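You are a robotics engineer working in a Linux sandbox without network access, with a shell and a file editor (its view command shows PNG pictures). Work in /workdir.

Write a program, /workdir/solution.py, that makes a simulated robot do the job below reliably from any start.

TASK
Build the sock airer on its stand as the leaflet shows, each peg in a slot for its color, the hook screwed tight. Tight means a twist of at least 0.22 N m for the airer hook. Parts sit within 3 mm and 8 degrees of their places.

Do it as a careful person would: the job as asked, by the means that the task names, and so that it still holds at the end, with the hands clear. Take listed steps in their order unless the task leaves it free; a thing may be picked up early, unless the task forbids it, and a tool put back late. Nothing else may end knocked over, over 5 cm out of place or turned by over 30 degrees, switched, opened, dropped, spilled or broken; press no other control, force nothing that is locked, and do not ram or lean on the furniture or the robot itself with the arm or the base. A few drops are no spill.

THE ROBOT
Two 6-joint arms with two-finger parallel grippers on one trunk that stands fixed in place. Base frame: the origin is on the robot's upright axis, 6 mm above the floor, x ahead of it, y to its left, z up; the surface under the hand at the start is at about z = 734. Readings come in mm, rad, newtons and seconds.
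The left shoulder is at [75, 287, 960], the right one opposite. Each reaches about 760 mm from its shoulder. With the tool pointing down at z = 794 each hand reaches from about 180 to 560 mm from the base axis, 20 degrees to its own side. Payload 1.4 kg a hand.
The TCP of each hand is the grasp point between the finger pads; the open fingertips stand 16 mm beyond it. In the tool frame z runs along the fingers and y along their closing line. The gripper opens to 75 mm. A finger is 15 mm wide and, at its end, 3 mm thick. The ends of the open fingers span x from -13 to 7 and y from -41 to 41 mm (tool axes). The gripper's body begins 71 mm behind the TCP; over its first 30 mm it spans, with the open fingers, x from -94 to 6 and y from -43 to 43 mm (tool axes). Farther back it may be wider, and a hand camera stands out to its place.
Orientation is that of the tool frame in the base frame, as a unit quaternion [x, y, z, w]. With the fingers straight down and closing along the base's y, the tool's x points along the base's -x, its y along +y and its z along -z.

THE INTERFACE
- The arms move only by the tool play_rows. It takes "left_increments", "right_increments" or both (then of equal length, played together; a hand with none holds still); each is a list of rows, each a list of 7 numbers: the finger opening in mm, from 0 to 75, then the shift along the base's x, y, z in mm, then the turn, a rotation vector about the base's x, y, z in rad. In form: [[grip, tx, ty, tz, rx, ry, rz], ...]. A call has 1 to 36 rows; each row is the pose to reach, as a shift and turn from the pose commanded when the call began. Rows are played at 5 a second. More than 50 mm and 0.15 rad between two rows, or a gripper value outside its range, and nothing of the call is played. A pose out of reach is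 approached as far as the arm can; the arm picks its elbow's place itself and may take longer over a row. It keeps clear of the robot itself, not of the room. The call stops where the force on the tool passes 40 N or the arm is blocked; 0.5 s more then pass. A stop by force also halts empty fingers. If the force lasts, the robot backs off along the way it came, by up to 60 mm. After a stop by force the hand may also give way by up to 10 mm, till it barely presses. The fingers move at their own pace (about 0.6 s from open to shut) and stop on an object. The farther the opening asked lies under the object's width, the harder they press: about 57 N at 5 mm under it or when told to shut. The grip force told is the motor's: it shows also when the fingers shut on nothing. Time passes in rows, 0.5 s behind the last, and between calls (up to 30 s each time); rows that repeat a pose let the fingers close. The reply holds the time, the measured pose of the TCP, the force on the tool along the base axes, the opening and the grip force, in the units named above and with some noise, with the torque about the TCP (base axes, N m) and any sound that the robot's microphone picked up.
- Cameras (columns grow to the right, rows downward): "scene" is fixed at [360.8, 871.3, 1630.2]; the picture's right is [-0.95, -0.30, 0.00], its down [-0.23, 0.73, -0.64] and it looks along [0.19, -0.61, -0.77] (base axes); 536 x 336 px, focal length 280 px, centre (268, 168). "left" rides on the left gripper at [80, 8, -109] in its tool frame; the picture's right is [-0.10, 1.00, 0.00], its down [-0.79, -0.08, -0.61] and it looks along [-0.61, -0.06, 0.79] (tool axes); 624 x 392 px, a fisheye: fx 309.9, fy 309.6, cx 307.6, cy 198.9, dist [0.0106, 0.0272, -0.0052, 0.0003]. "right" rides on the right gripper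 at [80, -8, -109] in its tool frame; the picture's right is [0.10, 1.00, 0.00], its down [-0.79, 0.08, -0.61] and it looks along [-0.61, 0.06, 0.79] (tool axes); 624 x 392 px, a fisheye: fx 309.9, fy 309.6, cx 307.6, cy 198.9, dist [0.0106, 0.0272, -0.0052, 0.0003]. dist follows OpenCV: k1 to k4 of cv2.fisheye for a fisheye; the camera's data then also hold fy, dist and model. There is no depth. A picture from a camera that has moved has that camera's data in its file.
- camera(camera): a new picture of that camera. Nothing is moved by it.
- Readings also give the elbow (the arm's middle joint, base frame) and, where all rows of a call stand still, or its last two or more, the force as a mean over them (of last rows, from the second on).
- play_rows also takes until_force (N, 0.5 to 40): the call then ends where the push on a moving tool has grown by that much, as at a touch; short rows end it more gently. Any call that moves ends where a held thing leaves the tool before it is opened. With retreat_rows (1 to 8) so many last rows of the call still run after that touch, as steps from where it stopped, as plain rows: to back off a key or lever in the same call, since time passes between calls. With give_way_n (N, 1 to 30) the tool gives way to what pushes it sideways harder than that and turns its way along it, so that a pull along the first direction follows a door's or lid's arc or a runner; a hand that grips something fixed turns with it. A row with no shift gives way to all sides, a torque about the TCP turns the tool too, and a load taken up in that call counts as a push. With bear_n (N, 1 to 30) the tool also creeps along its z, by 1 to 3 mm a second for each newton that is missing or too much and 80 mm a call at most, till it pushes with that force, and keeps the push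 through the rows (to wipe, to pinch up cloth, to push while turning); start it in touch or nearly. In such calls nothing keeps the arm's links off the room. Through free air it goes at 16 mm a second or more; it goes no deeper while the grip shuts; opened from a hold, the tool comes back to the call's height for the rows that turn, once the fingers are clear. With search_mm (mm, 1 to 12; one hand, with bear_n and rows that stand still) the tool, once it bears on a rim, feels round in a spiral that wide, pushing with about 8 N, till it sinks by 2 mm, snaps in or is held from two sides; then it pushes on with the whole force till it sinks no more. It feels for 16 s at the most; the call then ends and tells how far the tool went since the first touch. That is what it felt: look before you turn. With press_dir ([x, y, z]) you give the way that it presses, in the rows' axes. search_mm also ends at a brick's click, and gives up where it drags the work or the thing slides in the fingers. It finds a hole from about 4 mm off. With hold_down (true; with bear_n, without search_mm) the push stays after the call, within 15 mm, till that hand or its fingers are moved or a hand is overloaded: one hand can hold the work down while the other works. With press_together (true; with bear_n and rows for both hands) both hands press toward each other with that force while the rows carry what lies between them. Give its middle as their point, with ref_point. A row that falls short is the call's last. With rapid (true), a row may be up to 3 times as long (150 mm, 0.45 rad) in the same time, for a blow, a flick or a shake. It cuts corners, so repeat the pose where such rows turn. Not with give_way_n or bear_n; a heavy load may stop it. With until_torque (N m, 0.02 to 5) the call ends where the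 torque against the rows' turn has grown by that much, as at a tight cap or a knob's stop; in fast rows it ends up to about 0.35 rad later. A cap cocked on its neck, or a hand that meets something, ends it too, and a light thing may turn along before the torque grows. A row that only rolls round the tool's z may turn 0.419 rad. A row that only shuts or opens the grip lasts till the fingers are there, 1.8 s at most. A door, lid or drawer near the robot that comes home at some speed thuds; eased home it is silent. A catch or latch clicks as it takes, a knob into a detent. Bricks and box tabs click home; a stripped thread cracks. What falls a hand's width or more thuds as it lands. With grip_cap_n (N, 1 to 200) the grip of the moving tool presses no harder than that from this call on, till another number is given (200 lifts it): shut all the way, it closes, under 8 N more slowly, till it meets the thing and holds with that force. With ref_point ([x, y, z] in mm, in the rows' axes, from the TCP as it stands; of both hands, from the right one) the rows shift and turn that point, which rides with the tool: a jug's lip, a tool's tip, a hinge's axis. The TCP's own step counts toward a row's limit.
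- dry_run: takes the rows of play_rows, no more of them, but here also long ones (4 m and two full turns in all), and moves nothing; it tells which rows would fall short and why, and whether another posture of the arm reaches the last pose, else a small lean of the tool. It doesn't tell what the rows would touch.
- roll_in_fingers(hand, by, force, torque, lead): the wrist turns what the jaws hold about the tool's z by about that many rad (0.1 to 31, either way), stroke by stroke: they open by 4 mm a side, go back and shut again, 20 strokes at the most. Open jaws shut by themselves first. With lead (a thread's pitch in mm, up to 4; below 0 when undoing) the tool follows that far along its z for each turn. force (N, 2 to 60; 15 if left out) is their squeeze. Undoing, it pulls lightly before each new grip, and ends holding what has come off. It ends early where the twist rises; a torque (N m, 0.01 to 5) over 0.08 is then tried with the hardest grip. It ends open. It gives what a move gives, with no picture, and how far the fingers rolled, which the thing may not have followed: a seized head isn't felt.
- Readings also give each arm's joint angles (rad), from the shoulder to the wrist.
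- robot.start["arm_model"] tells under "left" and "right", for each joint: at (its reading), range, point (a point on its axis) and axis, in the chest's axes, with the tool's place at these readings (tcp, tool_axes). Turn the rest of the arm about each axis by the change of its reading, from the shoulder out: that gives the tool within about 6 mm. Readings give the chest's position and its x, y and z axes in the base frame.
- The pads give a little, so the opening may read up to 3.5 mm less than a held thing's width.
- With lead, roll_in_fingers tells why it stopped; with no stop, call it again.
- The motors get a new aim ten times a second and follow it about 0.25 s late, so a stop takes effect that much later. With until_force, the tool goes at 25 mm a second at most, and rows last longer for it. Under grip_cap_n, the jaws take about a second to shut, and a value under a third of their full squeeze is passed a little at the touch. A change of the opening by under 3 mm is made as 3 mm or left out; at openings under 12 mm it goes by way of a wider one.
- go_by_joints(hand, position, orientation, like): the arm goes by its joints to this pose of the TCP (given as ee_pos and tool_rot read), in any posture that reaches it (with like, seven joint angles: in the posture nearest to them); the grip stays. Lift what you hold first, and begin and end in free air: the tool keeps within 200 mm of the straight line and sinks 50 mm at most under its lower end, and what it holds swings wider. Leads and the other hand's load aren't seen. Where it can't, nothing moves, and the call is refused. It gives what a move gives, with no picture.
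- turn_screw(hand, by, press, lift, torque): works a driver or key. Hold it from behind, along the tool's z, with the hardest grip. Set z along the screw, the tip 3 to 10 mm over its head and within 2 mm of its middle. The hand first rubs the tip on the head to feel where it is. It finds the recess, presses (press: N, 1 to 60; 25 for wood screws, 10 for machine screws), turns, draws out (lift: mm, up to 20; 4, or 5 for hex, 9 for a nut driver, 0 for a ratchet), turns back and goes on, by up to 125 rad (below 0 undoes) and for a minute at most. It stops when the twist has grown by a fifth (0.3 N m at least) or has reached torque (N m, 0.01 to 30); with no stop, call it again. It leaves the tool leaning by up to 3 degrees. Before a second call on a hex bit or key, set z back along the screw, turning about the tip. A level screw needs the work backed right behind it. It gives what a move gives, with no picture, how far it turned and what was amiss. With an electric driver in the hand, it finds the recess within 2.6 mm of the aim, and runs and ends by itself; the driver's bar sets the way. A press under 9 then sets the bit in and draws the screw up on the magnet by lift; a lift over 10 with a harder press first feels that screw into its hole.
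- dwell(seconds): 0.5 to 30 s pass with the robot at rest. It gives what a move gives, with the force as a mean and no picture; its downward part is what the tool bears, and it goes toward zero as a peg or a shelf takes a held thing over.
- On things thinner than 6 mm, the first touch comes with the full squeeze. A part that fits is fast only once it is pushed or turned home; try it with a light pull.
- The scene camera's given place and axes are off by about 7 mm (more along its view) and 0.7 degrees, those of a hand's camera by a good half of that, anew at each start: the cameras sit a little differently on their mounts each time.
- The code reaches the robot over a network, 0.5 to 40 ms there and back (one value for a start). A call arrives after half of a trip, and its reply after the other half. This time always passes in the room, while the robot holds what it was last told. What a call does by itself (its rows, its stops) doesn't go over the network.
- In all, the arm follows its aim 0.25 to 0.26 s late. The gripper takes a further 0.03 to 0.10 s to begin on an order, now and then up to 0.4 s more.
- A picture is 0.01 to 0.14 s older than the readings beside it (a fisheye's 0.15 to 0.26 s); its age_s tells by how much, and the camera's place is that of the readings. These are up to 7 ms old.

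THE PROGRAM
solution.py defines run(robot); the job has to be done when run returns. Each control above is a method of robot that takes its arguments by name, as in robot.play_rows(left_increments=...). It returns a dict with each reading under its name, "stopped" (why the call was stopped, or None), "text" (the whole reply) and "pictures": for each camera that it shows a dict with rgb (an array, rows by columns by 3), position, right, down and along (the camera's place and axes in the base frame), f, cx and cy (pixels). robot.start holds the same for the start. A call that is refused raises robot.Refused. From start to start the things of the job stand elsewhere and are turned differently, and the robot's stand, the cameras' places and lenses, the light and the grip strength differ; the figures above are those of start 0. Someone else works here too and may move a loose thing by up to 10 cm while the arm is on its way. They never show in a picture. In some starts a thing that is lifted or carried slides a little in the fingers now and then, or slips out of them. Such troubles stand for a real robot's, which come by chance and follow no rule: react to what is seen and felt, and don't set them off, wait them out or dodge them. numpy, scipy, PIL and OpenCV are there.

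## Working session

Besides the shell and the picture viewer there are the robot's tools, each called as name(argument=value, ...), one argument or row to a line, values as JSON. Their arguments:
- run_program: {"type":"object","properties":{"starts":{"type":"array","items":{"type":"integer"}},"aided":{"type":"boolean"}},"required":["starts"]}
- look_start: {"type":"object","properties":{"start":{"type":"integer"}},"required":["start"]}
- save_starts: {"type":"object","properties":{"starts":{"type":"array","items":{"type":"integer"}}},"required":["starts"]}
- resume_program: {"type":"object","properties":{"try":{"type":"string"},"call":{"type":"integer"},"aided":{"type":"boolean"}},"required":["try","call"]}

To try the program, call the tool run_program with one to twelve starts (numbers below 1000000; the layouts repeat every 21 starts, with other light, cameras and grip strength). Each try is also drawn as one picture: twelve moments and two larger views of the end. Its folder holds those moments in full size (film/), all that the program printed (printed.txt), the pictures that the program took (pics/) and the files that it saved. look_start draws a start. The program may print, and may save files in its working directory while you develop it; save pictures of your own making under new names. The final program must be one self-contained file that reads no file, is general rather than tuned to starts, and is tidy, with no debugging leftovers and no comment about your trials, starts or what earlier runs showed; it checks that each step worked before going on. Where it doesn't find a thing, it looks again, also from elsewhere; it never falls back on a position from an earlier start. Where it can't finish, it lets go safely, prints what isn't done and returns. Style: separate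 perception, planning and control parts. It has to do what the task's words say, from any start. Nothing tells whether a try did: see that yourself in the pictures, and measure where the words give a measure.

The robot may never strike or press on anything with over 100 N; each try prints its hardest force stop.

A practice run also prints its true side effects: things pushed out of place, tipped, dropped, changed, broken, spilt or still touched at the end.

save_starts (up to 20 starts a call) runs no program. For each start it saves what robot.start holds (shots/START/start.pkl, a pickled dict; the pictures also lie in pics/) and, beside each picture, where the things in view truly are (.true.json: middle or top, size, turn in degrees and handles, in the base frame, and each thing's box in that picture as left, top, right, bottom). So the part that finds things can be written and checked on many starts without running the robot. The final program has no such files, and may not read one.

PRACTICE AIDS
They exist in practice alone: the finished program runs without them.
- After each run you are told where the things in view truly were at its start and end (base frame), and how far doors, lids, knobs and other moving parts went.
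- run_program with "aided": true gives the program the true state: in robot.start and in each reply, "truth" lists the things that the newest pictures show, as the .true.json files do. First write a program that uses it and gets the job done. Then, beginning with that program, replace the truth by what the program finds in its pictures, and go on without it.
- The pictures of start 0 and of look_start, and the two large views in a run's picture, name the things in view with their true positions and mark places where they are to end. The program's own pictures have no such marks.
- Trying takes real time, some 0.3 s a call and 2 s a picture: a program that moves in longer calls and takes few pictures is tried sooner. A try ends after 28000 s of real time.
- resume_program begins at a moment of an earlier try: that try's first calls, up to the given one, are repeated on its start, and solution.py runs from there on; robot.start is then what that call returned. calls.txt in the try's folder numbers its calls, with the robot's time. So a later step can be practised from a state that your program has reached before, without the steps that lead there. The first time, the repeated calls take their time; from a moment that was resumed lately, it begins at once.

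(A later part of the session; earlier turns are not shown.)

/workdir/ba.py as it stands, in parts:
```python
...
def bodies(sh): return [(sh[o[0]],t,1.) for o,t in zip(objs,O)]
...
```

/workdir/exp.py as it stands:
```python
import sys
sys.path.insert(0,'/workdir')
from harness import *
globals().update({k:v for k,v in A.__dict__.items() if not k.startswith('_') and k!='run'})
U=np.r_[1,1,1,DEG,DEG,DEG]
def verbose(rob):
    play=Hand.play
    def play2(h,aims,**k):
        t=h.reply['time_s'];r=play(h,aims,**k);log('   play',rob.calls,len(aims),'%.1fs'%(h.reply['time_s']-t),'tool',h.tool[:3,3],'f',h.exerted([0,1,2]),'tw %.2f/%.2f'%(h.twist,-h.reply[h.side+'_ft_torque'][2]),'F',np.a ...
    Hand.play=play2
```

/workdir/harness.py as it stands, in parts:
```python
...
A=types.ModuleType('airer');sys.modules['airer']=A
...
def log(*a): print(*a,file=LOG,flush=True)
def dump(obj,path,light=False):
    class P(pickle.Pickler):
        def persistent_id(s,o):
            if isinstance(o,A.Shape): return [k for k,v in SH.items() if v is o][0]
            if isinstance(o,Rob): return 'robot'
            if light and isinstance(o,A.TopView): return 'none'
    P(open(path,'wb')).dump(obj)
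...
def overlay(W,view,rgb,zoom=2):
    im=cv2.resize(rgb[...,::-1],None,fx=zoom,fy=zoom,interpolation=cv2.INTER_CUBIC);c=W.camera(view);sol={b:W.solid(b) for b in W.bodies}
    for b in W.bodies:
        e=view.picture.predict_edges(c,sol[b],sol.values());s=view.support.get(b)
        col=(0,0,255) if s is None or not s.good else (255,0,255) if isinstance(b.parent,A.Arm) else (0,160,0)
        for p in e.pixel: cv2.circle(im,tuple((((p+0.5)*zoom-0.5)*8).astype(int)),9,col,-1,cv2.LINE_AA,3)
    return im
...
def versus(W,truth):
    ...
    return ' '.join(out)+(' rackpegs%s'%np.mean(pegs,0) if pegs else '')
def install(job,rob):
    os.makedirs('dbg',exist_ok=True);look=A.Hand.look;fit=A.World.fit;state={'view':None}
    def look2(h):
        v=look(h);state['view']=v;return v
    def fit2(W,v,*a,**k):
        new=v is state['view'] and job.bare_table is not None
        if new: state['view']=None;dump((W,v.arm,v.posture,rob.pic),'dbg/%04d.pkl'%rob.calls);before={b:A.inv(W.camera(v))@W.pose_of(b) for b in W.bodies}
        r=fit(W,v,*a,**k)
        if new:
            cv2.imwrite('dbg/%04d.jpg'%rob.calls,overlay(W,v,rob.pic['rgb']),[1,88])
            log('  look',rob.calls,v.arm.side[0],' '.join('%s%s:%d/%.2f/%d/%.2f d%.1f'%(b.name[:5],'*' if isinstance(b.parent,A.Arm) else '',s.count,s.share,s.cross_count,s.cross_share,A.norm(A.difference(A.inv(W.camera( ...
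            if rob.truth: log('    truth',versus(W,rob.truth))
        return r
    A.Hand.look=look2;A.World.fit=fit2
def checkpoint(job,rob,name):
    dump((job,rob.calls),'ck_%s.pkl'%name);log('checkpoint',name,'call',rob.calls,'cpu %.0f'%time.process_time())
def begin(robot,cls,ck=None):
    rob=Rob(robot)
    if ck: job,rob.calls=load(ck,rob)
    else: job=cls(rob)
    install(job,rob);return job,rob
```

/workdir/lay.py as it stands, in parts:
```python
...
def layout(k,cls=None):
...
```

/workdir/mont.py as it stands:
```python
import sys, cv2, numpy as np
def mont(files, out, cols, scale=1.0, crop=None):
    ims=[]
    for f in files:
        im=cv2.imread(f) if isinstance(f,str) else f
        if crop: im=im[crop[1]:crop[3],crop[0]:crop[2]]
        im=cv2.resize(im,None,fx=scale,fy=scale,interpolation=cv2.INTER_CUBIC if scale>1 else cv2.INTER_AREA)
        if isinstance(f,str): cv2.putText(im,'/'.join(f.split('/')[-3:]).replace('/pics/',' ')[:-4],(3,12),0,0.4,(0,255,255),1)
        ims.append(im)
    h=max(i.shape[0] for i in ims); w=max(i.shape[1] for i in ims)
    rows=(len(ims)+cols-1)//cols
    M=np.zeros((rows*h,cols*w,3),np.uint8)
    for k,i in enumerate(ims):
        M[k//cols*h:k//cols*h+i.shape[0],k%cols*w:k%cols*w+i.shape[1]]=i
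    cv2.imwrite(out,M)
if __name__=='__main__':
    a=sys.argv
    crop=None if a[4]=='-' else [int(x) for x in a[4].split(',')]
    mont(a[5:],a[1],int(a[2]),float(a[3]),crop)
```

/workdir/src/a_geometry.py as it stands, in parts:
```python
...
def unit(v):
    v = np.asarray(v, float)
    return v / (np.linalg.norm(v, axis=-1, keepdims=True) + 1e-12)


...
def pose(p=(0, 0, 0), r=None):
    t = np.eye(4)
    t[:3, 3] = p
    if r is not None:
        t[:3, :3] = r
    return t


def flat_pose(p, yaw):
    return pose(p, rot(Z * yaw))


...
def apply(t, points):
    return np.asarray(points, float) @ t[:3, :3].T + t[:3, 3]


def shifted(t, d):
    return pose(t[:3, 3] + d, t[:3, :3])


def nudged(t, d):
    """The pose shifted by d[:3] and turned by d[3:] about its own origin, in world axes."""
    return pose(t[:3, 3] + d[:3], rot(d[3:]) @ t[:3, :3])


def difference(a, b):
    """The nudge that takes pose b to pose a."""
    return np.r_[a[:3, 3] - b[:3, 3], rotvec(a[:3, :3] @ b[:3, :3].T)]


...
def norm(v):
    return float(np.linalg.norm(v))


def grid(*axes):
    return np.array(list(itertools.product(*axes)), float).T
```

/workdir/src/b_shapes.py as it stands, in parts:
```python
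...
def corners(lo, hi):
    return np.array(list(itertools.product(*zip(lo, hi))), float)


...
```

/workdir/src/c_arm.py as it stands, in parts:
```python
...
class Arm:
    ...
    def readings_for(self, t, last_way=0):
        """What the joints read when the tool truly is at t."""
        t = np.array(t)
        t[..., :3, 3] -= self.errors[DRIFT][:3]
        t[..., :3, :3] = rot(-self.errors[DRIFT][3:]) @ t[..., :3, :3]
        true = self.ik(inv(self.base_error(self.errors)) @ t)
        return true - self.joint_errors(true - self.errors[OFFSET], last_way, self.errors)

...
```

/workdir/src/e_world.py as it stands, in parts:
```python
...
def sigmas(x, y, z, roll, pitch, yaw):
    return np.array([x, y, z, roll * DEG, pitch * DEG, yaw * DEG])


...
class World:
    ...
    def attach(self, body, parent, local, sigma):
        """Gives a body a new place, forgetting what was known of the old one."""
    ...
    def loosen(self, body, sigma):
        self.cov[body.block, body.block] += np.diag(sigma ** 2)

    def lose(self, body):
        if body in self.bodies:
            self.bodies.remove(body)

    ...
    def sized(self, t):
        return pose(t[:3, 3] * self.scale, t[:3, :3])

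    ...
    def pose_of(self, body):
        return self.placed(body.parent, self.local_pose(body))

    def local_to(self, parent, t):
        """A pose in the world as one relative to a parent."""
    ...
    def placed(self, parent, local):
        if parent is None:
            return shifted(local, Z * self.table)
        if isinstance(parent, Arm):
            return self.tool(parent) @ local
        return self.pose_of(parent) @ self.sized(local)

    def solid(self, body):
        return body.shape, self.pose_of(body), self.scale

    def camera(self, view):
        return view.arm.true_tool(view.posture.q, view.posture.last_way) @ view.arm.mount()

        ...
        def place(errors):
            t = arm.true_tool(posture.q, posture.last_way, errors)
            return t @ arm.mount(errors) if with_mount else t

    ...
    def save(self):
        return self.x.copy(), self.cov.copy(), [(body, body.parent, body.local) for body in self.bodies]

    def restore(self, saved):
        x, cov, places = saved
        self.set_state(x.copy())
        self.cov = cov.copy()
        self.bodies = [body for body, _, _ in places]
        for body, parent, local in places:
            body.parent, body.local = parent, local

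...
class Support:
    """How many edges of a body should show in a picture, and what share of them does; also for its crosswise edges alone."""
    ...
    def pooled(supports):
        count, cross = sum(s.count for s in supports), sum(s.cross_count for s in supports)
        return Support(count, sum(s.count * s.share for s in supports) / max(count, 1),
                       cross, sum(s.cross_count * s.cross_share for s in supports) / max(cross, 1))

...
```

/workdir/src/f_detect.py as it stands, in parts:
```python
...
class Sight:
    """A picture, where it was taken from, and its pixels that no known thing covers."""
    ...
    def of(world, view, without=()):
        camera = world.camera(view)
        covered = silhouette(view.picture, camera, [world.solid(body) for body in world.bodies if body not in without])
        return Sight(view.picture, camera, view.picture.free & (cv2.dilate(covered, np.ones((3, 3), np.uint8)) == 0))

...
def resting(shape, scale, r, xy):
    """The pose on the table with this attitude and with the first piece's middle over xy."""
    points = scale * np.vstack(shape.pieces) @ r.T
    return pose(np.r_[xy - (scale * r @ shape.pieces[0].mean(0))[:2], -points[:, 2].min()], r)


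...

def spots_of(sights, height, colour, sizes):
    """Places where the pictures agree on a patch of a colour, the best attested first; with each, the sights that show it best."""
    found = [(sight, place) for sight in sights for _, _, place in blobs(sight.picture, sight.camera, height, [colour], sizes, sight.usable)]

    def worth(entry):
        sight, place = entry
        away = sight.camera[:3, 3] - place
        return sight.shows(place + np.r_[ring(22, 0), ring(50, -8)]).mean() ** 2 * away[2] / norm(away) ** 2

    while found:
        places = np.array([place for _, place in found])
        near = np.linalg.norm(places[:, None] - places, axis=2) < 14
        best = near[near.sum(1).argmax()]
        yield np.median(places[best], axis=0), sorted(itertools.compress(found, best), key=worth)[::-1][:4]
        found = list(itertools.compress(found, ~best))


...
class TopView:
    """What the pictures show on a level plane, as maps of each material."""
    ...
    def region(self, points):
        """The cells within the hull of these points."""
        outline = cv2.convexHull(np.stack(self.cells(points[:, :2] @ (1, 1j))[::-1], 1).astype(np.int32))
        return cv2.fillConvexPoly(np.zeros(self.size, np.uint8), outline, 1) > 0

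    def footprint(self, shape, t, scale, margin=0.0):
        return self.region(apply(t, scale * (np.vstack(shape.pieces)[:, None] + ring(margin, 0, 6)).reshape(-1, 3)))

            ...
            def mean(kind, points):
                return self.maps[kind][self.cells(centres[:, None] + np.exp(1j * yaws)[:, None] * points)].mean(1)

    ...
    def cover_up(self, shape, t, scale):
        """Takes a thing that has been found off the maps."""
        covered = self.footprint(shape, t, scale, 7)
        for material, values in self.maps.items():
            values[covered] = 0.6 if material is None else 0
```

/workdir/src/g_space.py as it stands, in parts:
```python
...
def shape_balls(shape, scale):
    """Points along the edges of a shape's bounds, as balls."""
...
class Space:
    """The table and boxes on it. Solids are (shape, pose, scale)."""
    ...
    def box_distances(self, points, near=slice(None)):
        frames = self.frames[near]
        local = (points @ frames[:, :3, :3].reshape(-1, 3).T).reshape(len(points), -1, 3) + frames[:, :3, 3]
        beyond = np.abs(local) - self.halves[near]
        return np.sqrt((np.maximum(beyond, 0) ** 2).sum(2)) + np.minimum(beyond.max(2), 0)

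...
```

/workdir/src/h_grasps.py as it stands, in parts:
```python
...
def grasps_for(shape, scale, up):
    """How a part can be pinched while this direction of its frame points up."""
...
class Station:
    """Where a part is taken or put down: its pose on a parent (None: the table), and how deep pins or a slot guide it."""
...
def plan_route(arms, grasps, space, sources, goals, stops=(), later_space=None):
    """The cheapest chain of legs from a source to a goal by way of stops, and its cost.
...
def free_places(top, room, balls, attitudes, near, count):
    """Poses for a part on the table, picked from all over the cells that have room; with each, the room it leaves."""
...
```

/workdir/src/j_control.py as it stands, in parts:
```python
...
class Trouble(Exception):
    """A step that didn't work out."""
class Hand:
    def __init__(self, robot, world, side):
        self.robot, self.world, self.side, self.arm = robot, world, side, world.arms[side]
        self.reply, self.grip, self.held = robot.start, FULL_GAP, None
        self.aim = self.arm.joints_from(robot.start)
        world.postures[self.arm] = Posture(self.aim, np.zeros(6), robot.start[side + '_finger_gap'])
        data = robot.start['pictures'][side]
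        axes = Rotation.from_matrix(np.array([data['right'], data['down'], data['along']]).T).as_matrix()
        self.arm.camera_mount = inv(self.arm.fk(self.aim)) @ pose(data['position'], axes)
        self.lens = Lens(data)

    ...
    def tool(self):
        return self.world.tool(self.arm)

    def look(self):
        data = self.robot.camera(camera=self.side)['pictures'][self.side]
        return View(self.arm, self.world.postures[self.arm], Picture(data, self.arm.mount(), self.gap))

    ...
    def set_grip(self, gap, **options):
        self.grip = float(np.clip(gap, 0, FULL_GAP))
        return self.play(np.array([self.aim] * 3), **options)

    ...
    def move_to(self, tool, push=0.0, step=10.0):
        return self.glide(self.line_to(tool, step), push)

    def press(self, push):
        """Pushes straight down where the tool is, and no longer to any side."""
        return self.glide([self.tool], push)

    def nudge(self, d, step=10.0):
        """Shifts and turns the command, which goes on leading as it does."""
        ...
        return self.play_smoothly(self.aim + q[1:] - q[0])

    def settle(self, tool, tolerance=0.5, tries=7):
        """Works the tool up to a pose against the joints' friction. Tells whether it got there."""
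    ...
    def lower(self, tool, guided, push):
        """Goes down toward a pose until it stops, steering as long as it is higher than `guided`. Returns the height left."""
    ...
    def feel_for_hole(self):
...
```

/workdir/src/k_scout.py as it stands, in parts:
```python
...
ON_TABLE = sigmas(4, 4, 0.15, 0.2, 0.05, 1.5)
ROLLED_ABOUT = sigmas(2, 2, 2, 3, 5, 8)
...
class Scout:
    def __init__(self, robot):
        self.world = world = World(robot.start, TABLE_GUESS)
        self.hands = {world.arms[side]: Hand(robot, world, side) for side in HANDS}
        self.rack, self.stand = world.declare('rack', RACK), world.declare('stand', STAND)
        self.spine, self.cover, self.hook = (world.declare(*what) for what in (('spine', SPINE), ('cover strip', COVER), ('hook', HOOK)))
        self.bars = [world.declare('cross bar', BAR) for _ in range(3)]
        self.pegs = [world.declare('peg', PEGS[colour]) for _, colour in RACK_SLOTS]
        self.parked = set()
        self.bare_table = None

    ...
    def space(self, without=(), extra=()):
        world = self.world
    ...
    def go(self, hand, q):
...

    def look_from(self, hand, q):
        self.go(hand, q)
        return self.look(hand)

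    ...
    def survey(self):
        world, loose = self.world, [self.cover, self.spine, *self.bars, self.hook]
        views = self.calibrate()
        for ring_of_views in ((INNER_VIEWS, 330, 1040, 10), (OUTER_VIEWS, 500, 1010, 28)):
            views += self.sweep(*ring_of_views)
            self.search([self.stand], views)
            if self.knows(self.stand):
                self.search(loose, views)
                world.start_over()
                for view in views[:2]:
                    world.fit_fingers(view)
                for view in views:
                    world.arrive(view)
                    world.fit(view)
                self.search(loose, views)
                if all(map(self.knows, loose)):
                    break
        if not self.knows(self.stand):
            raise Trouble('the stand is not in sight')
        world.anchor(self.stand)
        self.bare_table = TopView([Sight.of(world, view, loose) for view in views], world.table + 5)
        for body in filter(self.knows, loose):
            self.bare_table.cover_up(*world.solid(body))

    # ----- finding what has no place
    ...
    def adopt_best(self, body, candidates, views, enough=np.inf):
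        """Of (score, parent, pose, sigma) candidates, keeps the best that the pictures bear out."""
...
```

View /workdir/v/m.png

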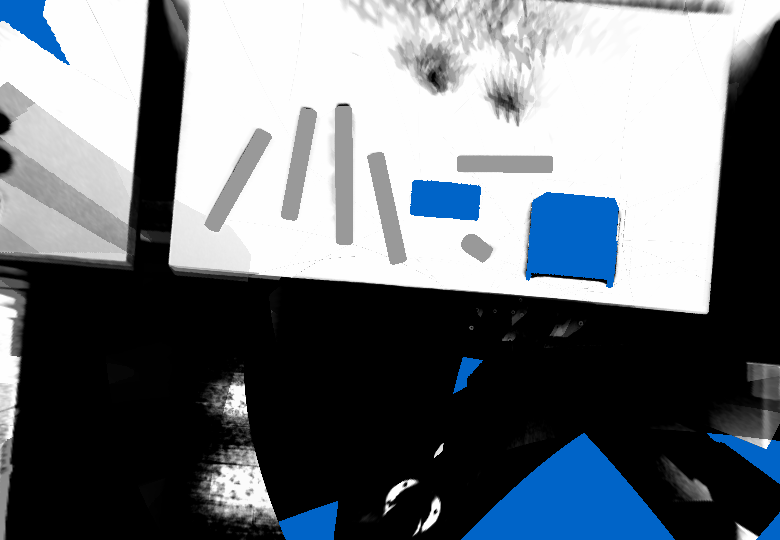

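```bash
cd /workdir && python3 - <<'E'
s=open('src/k_scout.py').read()
s=s.replace('''        self.bare_table = TopView([Sight.of(world, view, loose) for view in views], world.table + 5)
        for body in filter(self.knows, loose):
            self.bare_table.cover_up(*world.solid(body))
''','''        self.map_table(views, loose)

    def map_table(self, views, loose):
        """Finds the part of the table that things can be put on: it looks bare and lies about the kit."""
        world, bench = self.world, self.bench()
        self.top = TopView([Sight.of(world, view, loose) for view in views], world.table + 5)
        for body in filter(self.knows, loose):
            self.top.cover_up(*world.solid(body))
        kit = np.vstack([apply(t, shape_balls(shape, scale)[:, :3]) for shape, t, scale in map(world.solid, world.bodies)])
        kit = apply(inv(bench), kit)
        about = self.top.region(apply(bench, corners(kit.min(0) - (200, 60, 0), np.maximum(kit.max(0) + (200, 0, 0), 130))))
        _, patches = cv2.connectedComponents((about & (cv2.blur(self.top.maps[None], (3, 3)) > 0.45)).astype(np.uint8))
        self.table_top = patches == np.bincount(patches[patches > 0]).argmax()
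''')
s=s.replace("self.bare_table = None","self.top = self.table_top = None")
s=s.replace('''    def look_from(self, hand, q):''','''    def observe(self, hand, *bodies):
        """Fits the model to a new picture; tells whether these bodies show as they should."""
        world, view = self.world, self.look(hand)
        before = best = world.save()
        best_share, supports = 0.45, {}
        for reaches in ((7, 3.5, 2), (16, 9, 4, 2)):
            view.support = {}
            world.fit(view, reaches=reaches)
            share = Support.pooled(view.support.values()).share
            if share > best_share:
                best, best_share, supports = world.save(), share, view.support
            world.restore(before)
            if best_share > 0.72 and all(supports.get(body, Support()).good for body in bodies):
                break
        world.restore(best)
        view.support, hand.view = supports, view
        return all(supports.get(body, Support()).good for body in bodies)

    def look_from(self, hand, q):''')
open('src/k_scout.py','w').write(s)
s=open('src/j_control.py').read()
s=s.replace("self.reply, self.grip, self.held = robot.start, FULL_GAP, None","self.reply, self.grip = robot.start, FULL_GAP\n        self.view = self.held = self.held_width = None")
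open('src/j_control.py','w').write(s)
s=open('harness.py').read()
a=s.index("def install");b=s.index("def checkpoint")
s=s[:a]+'''def install(job,rob):
    os.makedirs('dbg',exist_ok=True);look=A.Scout.look;observe=A.Scout.observe;state={}
    def look2(J,h):
        v=look(J,h);W=J.world
        if J.top is not None: dump((W,v.arm,v.posture,rob.pic),'dbg/%04d.pkl'%rob.calls);state['before']={b:A.inv(W.camera(v))@W.pose_of(b) for b in W.bodies}
        return v
    def observe2(J,h,*bodies):
        r=observe(J,h,*bodies);W=J.world;v=h.view;before=state['before']
        cv2.imwrite('dbg/%04d.jpg'%rob.calls,overlay(W,v,rob.pic['rgb']),[1,88])
        log('  look',rob.calls,v.arm.side[0],'' if r else 'BAD','%.2f'%A.Support.pooled(v.support.values()).share,' '.join('%s%s:%d/%.2f/%d/%.2f d%.1f'%(b.name[:5],'*' if isinstance(b.parent,A.Arm) else '',s.count,s.share,s.cross_count,s.cross_share,A.norm(A.difference(A.inv(W.camera(v))@W.pose_of(b),before[b])[:3])) for b,s in v.support.items() if b in W.bodies and (b in bodies or isinstance(b.parent,A.Arm) or (not s.good and s.count>25 and b.name!='peg'))))
        if rob.truth: log('    truth',versus(W,rob.truth))
        return r
    A.Scout.look=look2;A.Scout.observe=observe2
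A.note=log
'''+s[b:]
open('harness.py','w').write(s)
E
cat > src/l_worker.py <<'E'
# =============================================================================
# The worker: takes one part and puts it somewhere, looking before and after each step.
# =============================================================================

SLIP = sigmas(2, 0.3, 2, 0.7, 2.5, 0.7)
SEATED = sigmas(0.5, 0.5, 1.0, 1.0, 1.0, 1.5)
SQUEEZE = 8.0


class Worker(Scout):
    def looseness(self, body):
        """How a body may have shifted since it was last touched."""
        if isinstance(body.parent, Arm):
            return np.sqrt(np.kron(np.eye(2), body.local[:3, :3] ** 2) @ SLIP ** 2)
        return body.sigma / 4

    def check_grip(self, hand, *others):
        """Looks how the part sits in the fingers now, and whether the other bodies show as they should."""
        world, body = self.world, hand.held
        if hand.gap < hand.held_width - 5:
            hand.held = None
            world.lose(body)
            raise Trouble(f'the {body.name} slipped out of the fingers')
        world.loosen(body, self.looseness(body))
        self.observe(hand, body, *others)
        if not hand.view.support.get(body, Support()).good:
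            slips = [pose((x, 0, z), rot(Y * pitch * DEG)) for x, z, pitch in grid((0, -6, 6, -13, 13), (0, 6, -6), (0, -9, 9, -20, 20)).T]
            sigma = self.looseness(body)
            if not self.adopt_best(body, ((0, hand.arm, slip @ body.local, sigma) for slip in slips), [hand.view]):
                return False
        return all(hand.view.support.get(other, Support()).share > 0.5 for other in others)

    def take(self, hand, leg):
        world, source = self.world, leg.source
        body = source.body

        def target(height=0.0):
            return shifted(world.pose_of(body) @ leg.grasp, Z * height)

        hand.grip = min(FULL_GAP, leg.width + source.play)
        self.go(hand, hand.arm.readings_for(target(HOVER + 12)))
        world.loosen(body, self.looseness(body))
        if not self.observe(hand, body):
            raise Trouble(f'the {body.name} is not where it was')
        hand.move_to(target(14))
        hand.settle(target(14), 1.5, 3)
        hand.nudge(difference(target(), hand.tool), 7)
        if not self.observe(hand, body) or not hand.settle(target(), 1.0):
            hand.move_to(shifted(hand.tool, Z * HOVER))
            raise Trouble(f'the fingers did not get round the {body.name}')
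        off = difference(inv(hand.tool) @ target(), np.eye(4)) * (1, 0, 1, 0, 1, 0)
        hand.set_grip(leg.width - SQUEEZE)
        if abs(hand.gap - leg.width + 1) > 4:
            hand.set_grip(leg.width + source.play)
            hand.move_to(shifted(hand.tool, Z * HOVER))
            raise Trouble(f'the {body.name} is not between the fingers')
        world.attach(body, hand.arm, nudged(np.eye(4), off) @ inv(leg.grasp), np.zeros(6))
        hand.held, hand.held_width = body, hand.gap
        hand.move_to(shifted(hand.tool, Z * source.lift), -1.0)
        self.check_grip(hand)

    def put(self, hand, goal):
        world, body = self.world, hand.held
        parents = [goal.parent] if goal.parent else []

        def target(height=0.0):
            return shifted(world.placed(goal.parent, goal.local), Z * height) @ inv(body.local)

        self.go(hand, hand.arm.readings_for(target(goal.lift)))
        for attempt in range(4):
            self.check_grip(hand, *parents)
            hand.move_to(target(goal.depth + 6))
            if goal.parent:
                self.check_grip(hand, *parents)
                hand.settle(target(goal.depth + 4))
            left = hand.lower(target(), goal.depth or np.inf, 6.0 if goal.parent else 3.0)
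            if goal.parent and left > 2.5:
                hand.feel_for_hole()
                left = hand.lower(target(), np.inf, 8.0)
            hand.press(1.5)
            self.check_grip(hand, *parents)
            note('left %.1f' % left, 'off', difference(world.pose_of(body), world.placed(goal.parent, goal.local)) / np.r_[1, 1, 1, DEG, DEG, DEG])
            if hand.tool[2, 3] - target()[2, 3] < (2.5 if goal.parent else 5):
                return
            hand.move_to(shifted(hand.tool, Z * (target(goal.lift) - hand.tool)[2, 3]), -1.0)
        raise Trouble(f'the {body.name} does not go into its place')

    def let_go(self, hand, goal):
        world, body = self.world, hand.held
        local = goal.local if goal.parent else world.local_to(None, world.pose_of(body))
        hand.set_grip(hand.held_width + goal.play)
        hand.held = None
        if goal.parent:
            world.attach(body, goal.parent, local, SEATED)
        else:
            world.attach(body, None, settled(body.shape, world.scale, local), ROLLED_ABOUT if body is self.hook else ON_TABLE)
        hand.move_to(shifted(hand.tool, Z * (HOVER + 12)))
        seen = self.observe(hand, body)
        note('seat', difference(body.local, local) / np.r_[1, 1, 1, DEG, DEG, DEG])
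        return seen

    def carry_out(self, leg):
        hand = self.hands[leg.arm]
        self.take(hand, leg)
        self.put(hand, leg.goal)
        return self.let_go(hand, leg.goal)
E
cat > src/m_builder.py <<'E'
# =============================================================================
# The builder: the leaflet's steps.
# =============================================================================

BAR_SEATS = [flat_pose((x, 0, SPINE_HEIGHT), math.pi / 2) for x in (0, -NOTCH_PITCH, NOTCH_PITCH)]
SPINE_SEAT, COVER_SEAT = pose(Z * POST_TOP), pose(Z * (SPINE_HEIGHT + BAR_HEIGHT))
HOOK_SEAT = pose(Z * (SPINE_HEIGHT + BAR_HEIGHT + COVER_HEIGHT))
HOOK_PLAY = 30.0


class Builder(Worker):
    # ----- stations

    def ghosts(self):
        """The airer as it will stand."""
        world = self.world
        spine = world.placed(self.stand, SPINE_SEAT)
        parts = [(SPINE, np.eye(4)), (COVER, COVER_SEAT)] + [(BAR, seat) for seat in BAR_SEATS]
        return [(shape, spine @ world.sized(seat), world.scale) for shape, seat in parts]

    def source(self, body):
        depth = PEG_REACH * self.world.scale if body.parent else 0.0
        play = HOOK_PLAY if body is self.hook and body.local[2, 2] > 0.8 else JAW_PLAY
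        return Station(body.parent, body.local, self.world.pose_of(body), depth, play=play, body=body)

    def seats(self, parent, local, depth, yaws=(0, math.pi)):
        turned = [local @ flat_pose((0, 0, 0), yaw) for yaw in yaws]
        return [Station(parent, one, self.world.placed(parent, one), depth * self.world.scale) for one in turned]

    def stops(self, body, attitudes=None, count=200):
        """Free places on the table, away from where the airer will stand."""
        world, top = self.world, self.top
        free = self.table_top.copy()
        for other in world.bodies:
            if other is not body and other.parent is None:
                free &= ~top.footprint(*world.solid(other))
        free &= ~top.region(np.vstack([apply(t, shape_balls(shape, scale)[:, :3]) for shape, t, scale in self.ghosts()]))
        room = cv2.distanceTransform(free.astype(np.uint8), cv2.DIST_L2, 5) * top.CELL
        attitudes = [resting(body.shape, world.scale, r, np.zeros(2)) for r in attitudes or [world.pose_of(body)[:3, :3]]]
        found = free_places(top, room, shape_balls(body.shape, world.scale), attitudes, world.pose_of(body)[:3, 3], count)
        return [Station(None, local, world.placed(None, local), cost=0.03 * max(0, 45 - left)) for local, left in found]

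    def standing_stops(self, body):
        """Places where the hook, lying now, can be stood up; it may be let go leaning a little."""
        across = unit(np.cross(self.world.pose_of(body)[2, :3], Z))
        stops = self.stops(body, [rot(across * lean * DEG) for lean in (0, -8, 8, -15, 15)], 500)
        for stop in stops:
            stop.cost += 25 * (1 - stop.local[2, 2])
            stop.play = HOOK_PLAY
        return stops

    def route(self, bodies, goals, clear=False):
        world, body = self.world, bodies[0]
        grasps = grasps_for(body.shape, world.scale, world.pose_of(body)[2, :3])
        without = bodies if len(bodies) == 1 else ()
        task = list(self.hands), grasps, self.space(without), [self.source(one) for one in bodies], goals
        cost, legs = (np.inf, None) if clear else plan_route(*task)
        if cost > REGRASP_COST + 1:
            cost, legs = plan_route(*task, self.stops(body), self.space(without, self.ghosts()) if clear else None)
        note('route', body.name, '%.1f' % cost, [(leg.arm.side, leg.grasp[:3, 3], leg.goal.place[:3, 3]) for leg in legs or []])
        return legs

    def deliver(self, bodies, goals):
        for _ in range(6):
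            legs = self.route(bodies, goals())
            self.carry_out(legs[0])
            if len(legs) == 1:
                return legs[0].source.body

    def in_the_way(self, body):
        points = apply(self.world.pose_of(body), shape_balls(body.shape, self.world.scale)[:, :3])
        points[:, 2] = self.world.table + POST_TOP + SPINE_HEIGHT
        return Space(0, self.ghosts()).box_distances(points).min() < 30
E
python3 - <<'E'
s=open('/workdir/src/f_detect.py').read()
s=s.replace('''def spots_of(''','''def settled(shape, scale, local):
    """The pose on the table that a thing falls into from one that is near it."""
    r = local[:3, :3]
    if shape.material[0] in (WOOD, BROWN) or r[2, 2] > 0.8:
        axis = r[:, np.abs(r[2]).argmax()]
        r = rot(unit(np.cross(axis, Z * np.sign(axis[2]))) * math.acos(min(1, abs(axis[2])))) @ r
    return resting(shape, scale, r, apply(local, scale * shape.pieces[0].mean(0))[:2])


def spots_of(''')
open('/workdir/src/f_detect.py','w').write(s)
E
cat > solution.py <<'E'
import sys
sys.path.insert(0,'/workdir')
from exp import *
def run(robot):
    J,rob=begin(robot,Builder);W=J.world
    J.survey();checkpoint(J,rob,'survey');verbose(rob)
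    sp=lambda:W.placed(J.stand,SPINE_SEAT)
    for b in J.bars:
        if J.in_the_way(b): J.carry_out(J.route([b],J.seats(J.stand,SPINE_SEAT@BAR_SEATS[0],33),True)[0])
    if J.in_the_way(J.cover): J.carry_out(J.route([J.cover],J.seats(J.stand,SPINE_SEAT@COVER_SEAT,21),True)[0])
    checkpoint(J,rob,'cleared')
    J.deliver([J.hook],lambda:J.standing_stops(J.hook));checkpoint(J,rob,'stood')
    J.deliver([J.spine],lambda:J.seats(J.stand,SPINE_SEAT,22));bars=list(J.bars)
    for seat,d in zip(BAR_SEATS,(33,22,22)): bars.remove(J.deliver(bars,lambda:J.seats(J.spine,seat,d)))
    checkpoint(J,rob,'bars')
    J.deliver([J.cover],lambda:J.seats(J.spine,COVER_SEAT,21));checkpoint(J,rob,'cover')
E
cat > t20.py <<'E'
from lay import *
def table(J):
    W=J.world;b=J.bench()
    J.top=TopView([],W.table);kit=np.vstack([apply(t,shape_balls(sh,s)[:,:3]) for sh,t,s in map(W.solid,W.bodies)]);kit=apply(inv(b),kit)
    J.table_top=J.top.region(apply(b,corners((max(kit[:,0].min()-80,-800),-222,0),(640,max(130,kit[:,1].max()),1))))
if __name__=='__main__':
  for k in map(int,sys.argv[1:]):
    J,W=layout(k,Builder);table(J);t=time.time();print(k,[b.name for b in W.bodies if b.name not in('peg','stand','rack') and J.in_the_way(b)])
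    for b in J.bars:
        if J.in_the_way(b): J.route([b],J.seats(J.stand,SPINE_SEAT@BAR_SEATS[0],33),True)
    if J.in_the_way(J.cover): J.route([J.cover],J.seats(J.stand,SPINE_SEAT@COVER_SEAT,21),True)
    legs=J.route([J.hook],J.standing_stops(J.hook));print(time.time()-t)
    for l in legs or []: print([np.degrees(np.arccos(-(s.place@l.grasp)[2,2])).round() for s in (l.source,l.goal)],np.degrees(np.arccos(l.goal.local[2,2])))
E
python3 t20.py 1
```

```text
1 ['cross bar', 'cover strip', 'hook']
route cross bar 4.1 [('left', array([-1.5,  0. , 18.1]), array([379.5, 524.2, 732.8])), ('left', array([-42.6,   0. ,  18.1]), array([497.2,  81.6, 819.7]))]
route cover strip 5.6 [('right', array([-49.9,   0. ,  17.5]), array([ 460. , -427.5,  732.8])), ('right', array([-47.8,   0. ,  18.1]), array([497.2,  81.6, 831.4]))]
route hook 5.8 [('right', array([-2.1,  5.9,  5.4]), array([ 499.6, -432. ,  749.8])), ('right', array([-2.1,  5.7, 12.2]), array([312.7, -60.5, 736.4]))]
7.14177131652832
[np.float64(8.0), np.float64(8.0)] 100.0
[np.float64(48.0), np.float64(37.0)] 14.99999999998478
```

run_program(
  starts=[1],
  aided=true,
)

```text
start 1: the program crashed; ended at 134 s after 74 calls; force stops 0; side effects: none; picture: runs/019_start1/film.png
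truly, at the start (base frame, mm): airer spine middle [566.0, 324.0, 755.0], turned -1.0 degrees; cross bar middle [481.0, 219.0, 737.0], turned 11.0 degrees; cross bar middle [559.0, 590.0, 737.0], turned -30.0 degrees; cross bar middle [596.0, 436.0, 737.0], turned 168.0 degrees; cover strip middle [585.0, -79.0, 736.0], turned 89.0 degrees; red hanging peg middle [451.0, -277.0, 774.0], turned -96.0 degrees; red hanging peg middle [359.0, -213.0, 774.0], turned -96.0 degrees; yellow hanging peg middle [316.0, -155.0, 774.0], turned -96.0 degrees; yellow hanging peg middle [304.0, -260.0, 774.0], turned -96.0 degrees; yellow hanging peg middle [347.0, -319.0, 774.0], turned -96.0 degrees; yellow hanging peg middle [414.0, -166.0, 774.0], turned -96.0 degrees; yellow hanging peg middle [402.0, -271.0, 774.0], turned -96.0 degrees; yellow hanging peg middle [445.0, -330.0, 774.0], turned -96.0 degrees; blue hanging peg middle [310.0, -207.0, 774.0], turned -96.0 degrees; blue hanging peg middle [298.0, -313.0, 774.0], turned -96.0 degrees; blue hanging peg middle [365.0, -160.0, 774.0], turned -96.0 degrees
truly, at the end (base frame, mm): airer spine middle [566.0, 324.0, 755.0], turned -1.0 degrees; cross bar middle [391.0, 510.0, 737.0], turned 91.0 degrees; cross bar middle [559.0, 590.0, 737.0], turned -30.0 degrees; cross bar middle [596.0, 436.0, 737.0], turned 168.0 degrees; cover strip middle [585.0, -79.0, 736.0], turned 89.0 degrees; yellow hanging peg middle [316.0, -155.0, 774.0], turned -96.0 degrees; yellow hanging peg middle [414.0, -166.0, 774.0], turned -96.0 degrees; blue hanging peg middle [365.0, -160.0, 774.0], turned -96.0 degrees; blue hanging peg middle [408.0, -218.0, 774.0], turned -96.0 degrees; airer hook middle [378.0, -1.0, 742.0], turned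 147.0 degrees; sock airer leaflet middle [799.0, -30.0, 864.0], turned -111.0 degrees
Traceback (most recent call last):
  File "solution.py", line 10, in run
    if J.in_the_way(J.cover): J.carry_out(J.route([J.cover],J.seats(J.stand,SPINE_SEAT@COVER_SEAT,21),True)[0])
                              ~~~~~~~~~~~^^^^^^^^^^^^^^^^^^^^^^^^^^^^^^^^^^^^^^^^^^^^^^^^^^^^^^^^^^^^^^^^^^^^^^
  File "/workdir/src/l_worker.py", line 104, in carry_out
    self.take(hand, leg)
    ~~~~~~~~~^^^^^^^^^^^
  File "/workdir/src/l_worker.py", line 44, in take
    raise Trouble(f'the {body.name} is not where it was')
airer.Trouble: the cover strip is not where it was
```

```bash
cd /workdir && cat > lg.sh <<'E'
#!/bin/bash
# lg.sh run from to
f=$(ls -d /workdir/runs/$1*|head -1)/log.txt
awk -v a=${2:-0} -v b=${3:-99999} '{ if ($1=="play"||$1=="look"||$1=="call") n=$2; if (n>=a && n<=b) print }' $f | sed 's/  */ /g; s/\[ /[/g; s/array//g; s/ \]/]/g' | cut -c1-${4:-190}
E
chmod +x lg.sh; ./lg.sh 019 | grep -v truth; python3 mont.py v/m.png 2 0.6 - runs/019_start1/dbg/0074.jpg runs/019_start1/dbg/0071.jpg
```

```text
checkpoint survey call 45 cpu 22
route cross bar 4.1 [('left', ([-1.5, 0. , 18.1]), ([381.3, 524.6, 731.8])), ('left', ([-42.8, 0. , 18.1]), ([497.9, 89.3, 819.1]))]
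 play 46 23 22.0s tool [183.8 -550.6 1032.4] f [-0. -0.2 -0.7] tw 0.02/-0.04 F [0.1 -2. 1.4] gap 74.9 
 play 47 21 35.3s tool [477.9 236.9 785.4] f [-0.1 -0. -0.5] tw 0.01/-0.01 F [-5.2 1.8 0.7] gap 40.1 
 look 48 l 0.94 cross:138/0.92/41/0.85 d2.8
 play 49 4 1.7s tool [475. 236.6 761.9] f [-0.1 -0. -1.2] tw -0.00/-0.03 F [-2.3 0.4 1.4] gap 40.1 
 play 50 1 0.7s tool [475.3 236. 762.5] f [-0.1 0. -0.7] tw -0.00/0.01 F [-1.8 -0.1 0.8] gap 40.1 
 play 51 2 0.9s tool [475.3 235.9 750.1] f [0.1 0.1 -1.] tw -0.03/-0.01 F [-0.2 -0.1 3.] gap 40.1 
 look 52 l 0.94 cross:108/0.98/26/1.00 d1.5
 play 53 1 1.1s tool [474.7 235.2 749.4] f [0.2 -0.1 -1.2] tw 0.03/-0.00 F [1.9 -0.6 1.8] gap 40.1 
 play 54 1 0.7s tool [474.4 235.5 748.9] f [0.4 -0. -1.] tw 0.03/0.03 F [-2.2 0.1 2.7] gap 40.1 
 play 55 1 0.7s tool [474.9 234.9 749.7] f [0.4 -0.2 -1.] tw 0.04/0.02 F [2.7 0. 1.] gap 40.1 
 play 56 1 0.8s tool [475. 234.9 749.3] f [0.6 -0.1 -0.9] tw 0.05/-0.01 F [-1.5 -0.6 2.1] gap 40.1 
 play 57 1 0.7s tool [475.2 235. 749.4] f [0.7 -0.2 -0.8] tw 0.07/0.04 F [-0.2 1. 1.7] gap 39.8 
 play 58 3 1.5s tool [475.4 234.9 749.2] f [0.7 -0.1 -0.7] tw 0.05/0.06 F [0.2 0.2 0.1] gap 26.9 
 play 59 4 1.4s tool [478.8 233.1 773.8] f [-0. 0.3 2.3] tw 0.00/0.02 F [3.5 -0.1 -1.5] gap 26.9 
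 look 60 l 0.92 cross*:91/0.91/26/0.73 d0.9
 play 61 18 4.4s tool [380.4 520.6 774.7] f [0.3 -0.2 -1.2] tw 0.02/-0.01 F [0.4 0.1 0.3] gap 26.9 
 look 62 l 0.92 cross*:92/0.87/26/0.65 d0.2
 play 63 3 1.4s tool [379.3 520. 752.3] f [0. -0.2 0.8] tw 0.07/0.02 F [-2.7 -2.4 0.6] gap 26.9 
 play 64 2 1.0s tool [380.6 521.1 749.6] f [0.6 -0.1 -1.7] tw 0.03/-0.06 F [-1.5 -0.9 2.] gap 26.9 
 play 65 1 0.7s tool [380.1 521.4 749.4] f [1.1 0. -4.1] tw 0.03/0.02 F [-0.8 -0.4 4.3] gap 26.9 
 play 66 1 0.7s tool [378.9 521.2 748.9] f [-0. -0.1 -3.] tw 0.00/0.06 F [-0.3 0.6 3.8] gap 26.9 
 play 67 1 0.8s tool [378.7 521.6 749.1] f [-0.3 -0.1 -0.7] tw -0.01/0.03 F [1.8 2. 2.2] gap 26.9 
 look 68 l 0.95 cross*:92/0.92/26/0.96 d0.3
left -0.2 off [-2.2 0.2 0.6 0.3 0.4 -0.]
 play 69 3 1.6s tool [379.8 521.8 750.] f [-0. -0.1 -1.4] tw 0.00/-0.02 F [-0.1 -0.5 0.7] gap 38.9 
 play 70 5 1.5s tool [380.1 522.2 784.4] f [-0.3 0.1 2.1] tw 0.00/0.01 F [1.4 0.7 -0.7] gap 38.9 
 look 71 l 0.92 cross:142/0.93/43/0.88 d2.1
seat [0. 0.1 -0.5 -0.3 -0.3 -0.1]
route cover strip 6.7 [('right', ([-75.9, 0. , 17.5]), ([460. , -462.5, 731.8])), ('right', ([-60.9, 0. , 18.1]), ([498. , 89.4, 830.9]))]
 play 72 12 5.0s tool [160.3 547.5 1024.5] f [-0.1 -0.1 2.6] tw -0.02/-0.02 F [0.8 0.6 0.1] gap 38.9 
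 play 73 28 38.3s tool [588. -139.7 781.2] f [-2.2 -1.1 2.3] tw 0.21/-0.01 F [6.4 1.2 -1.9] gap 40.1 
 look 74 r BAD 0.00 
```

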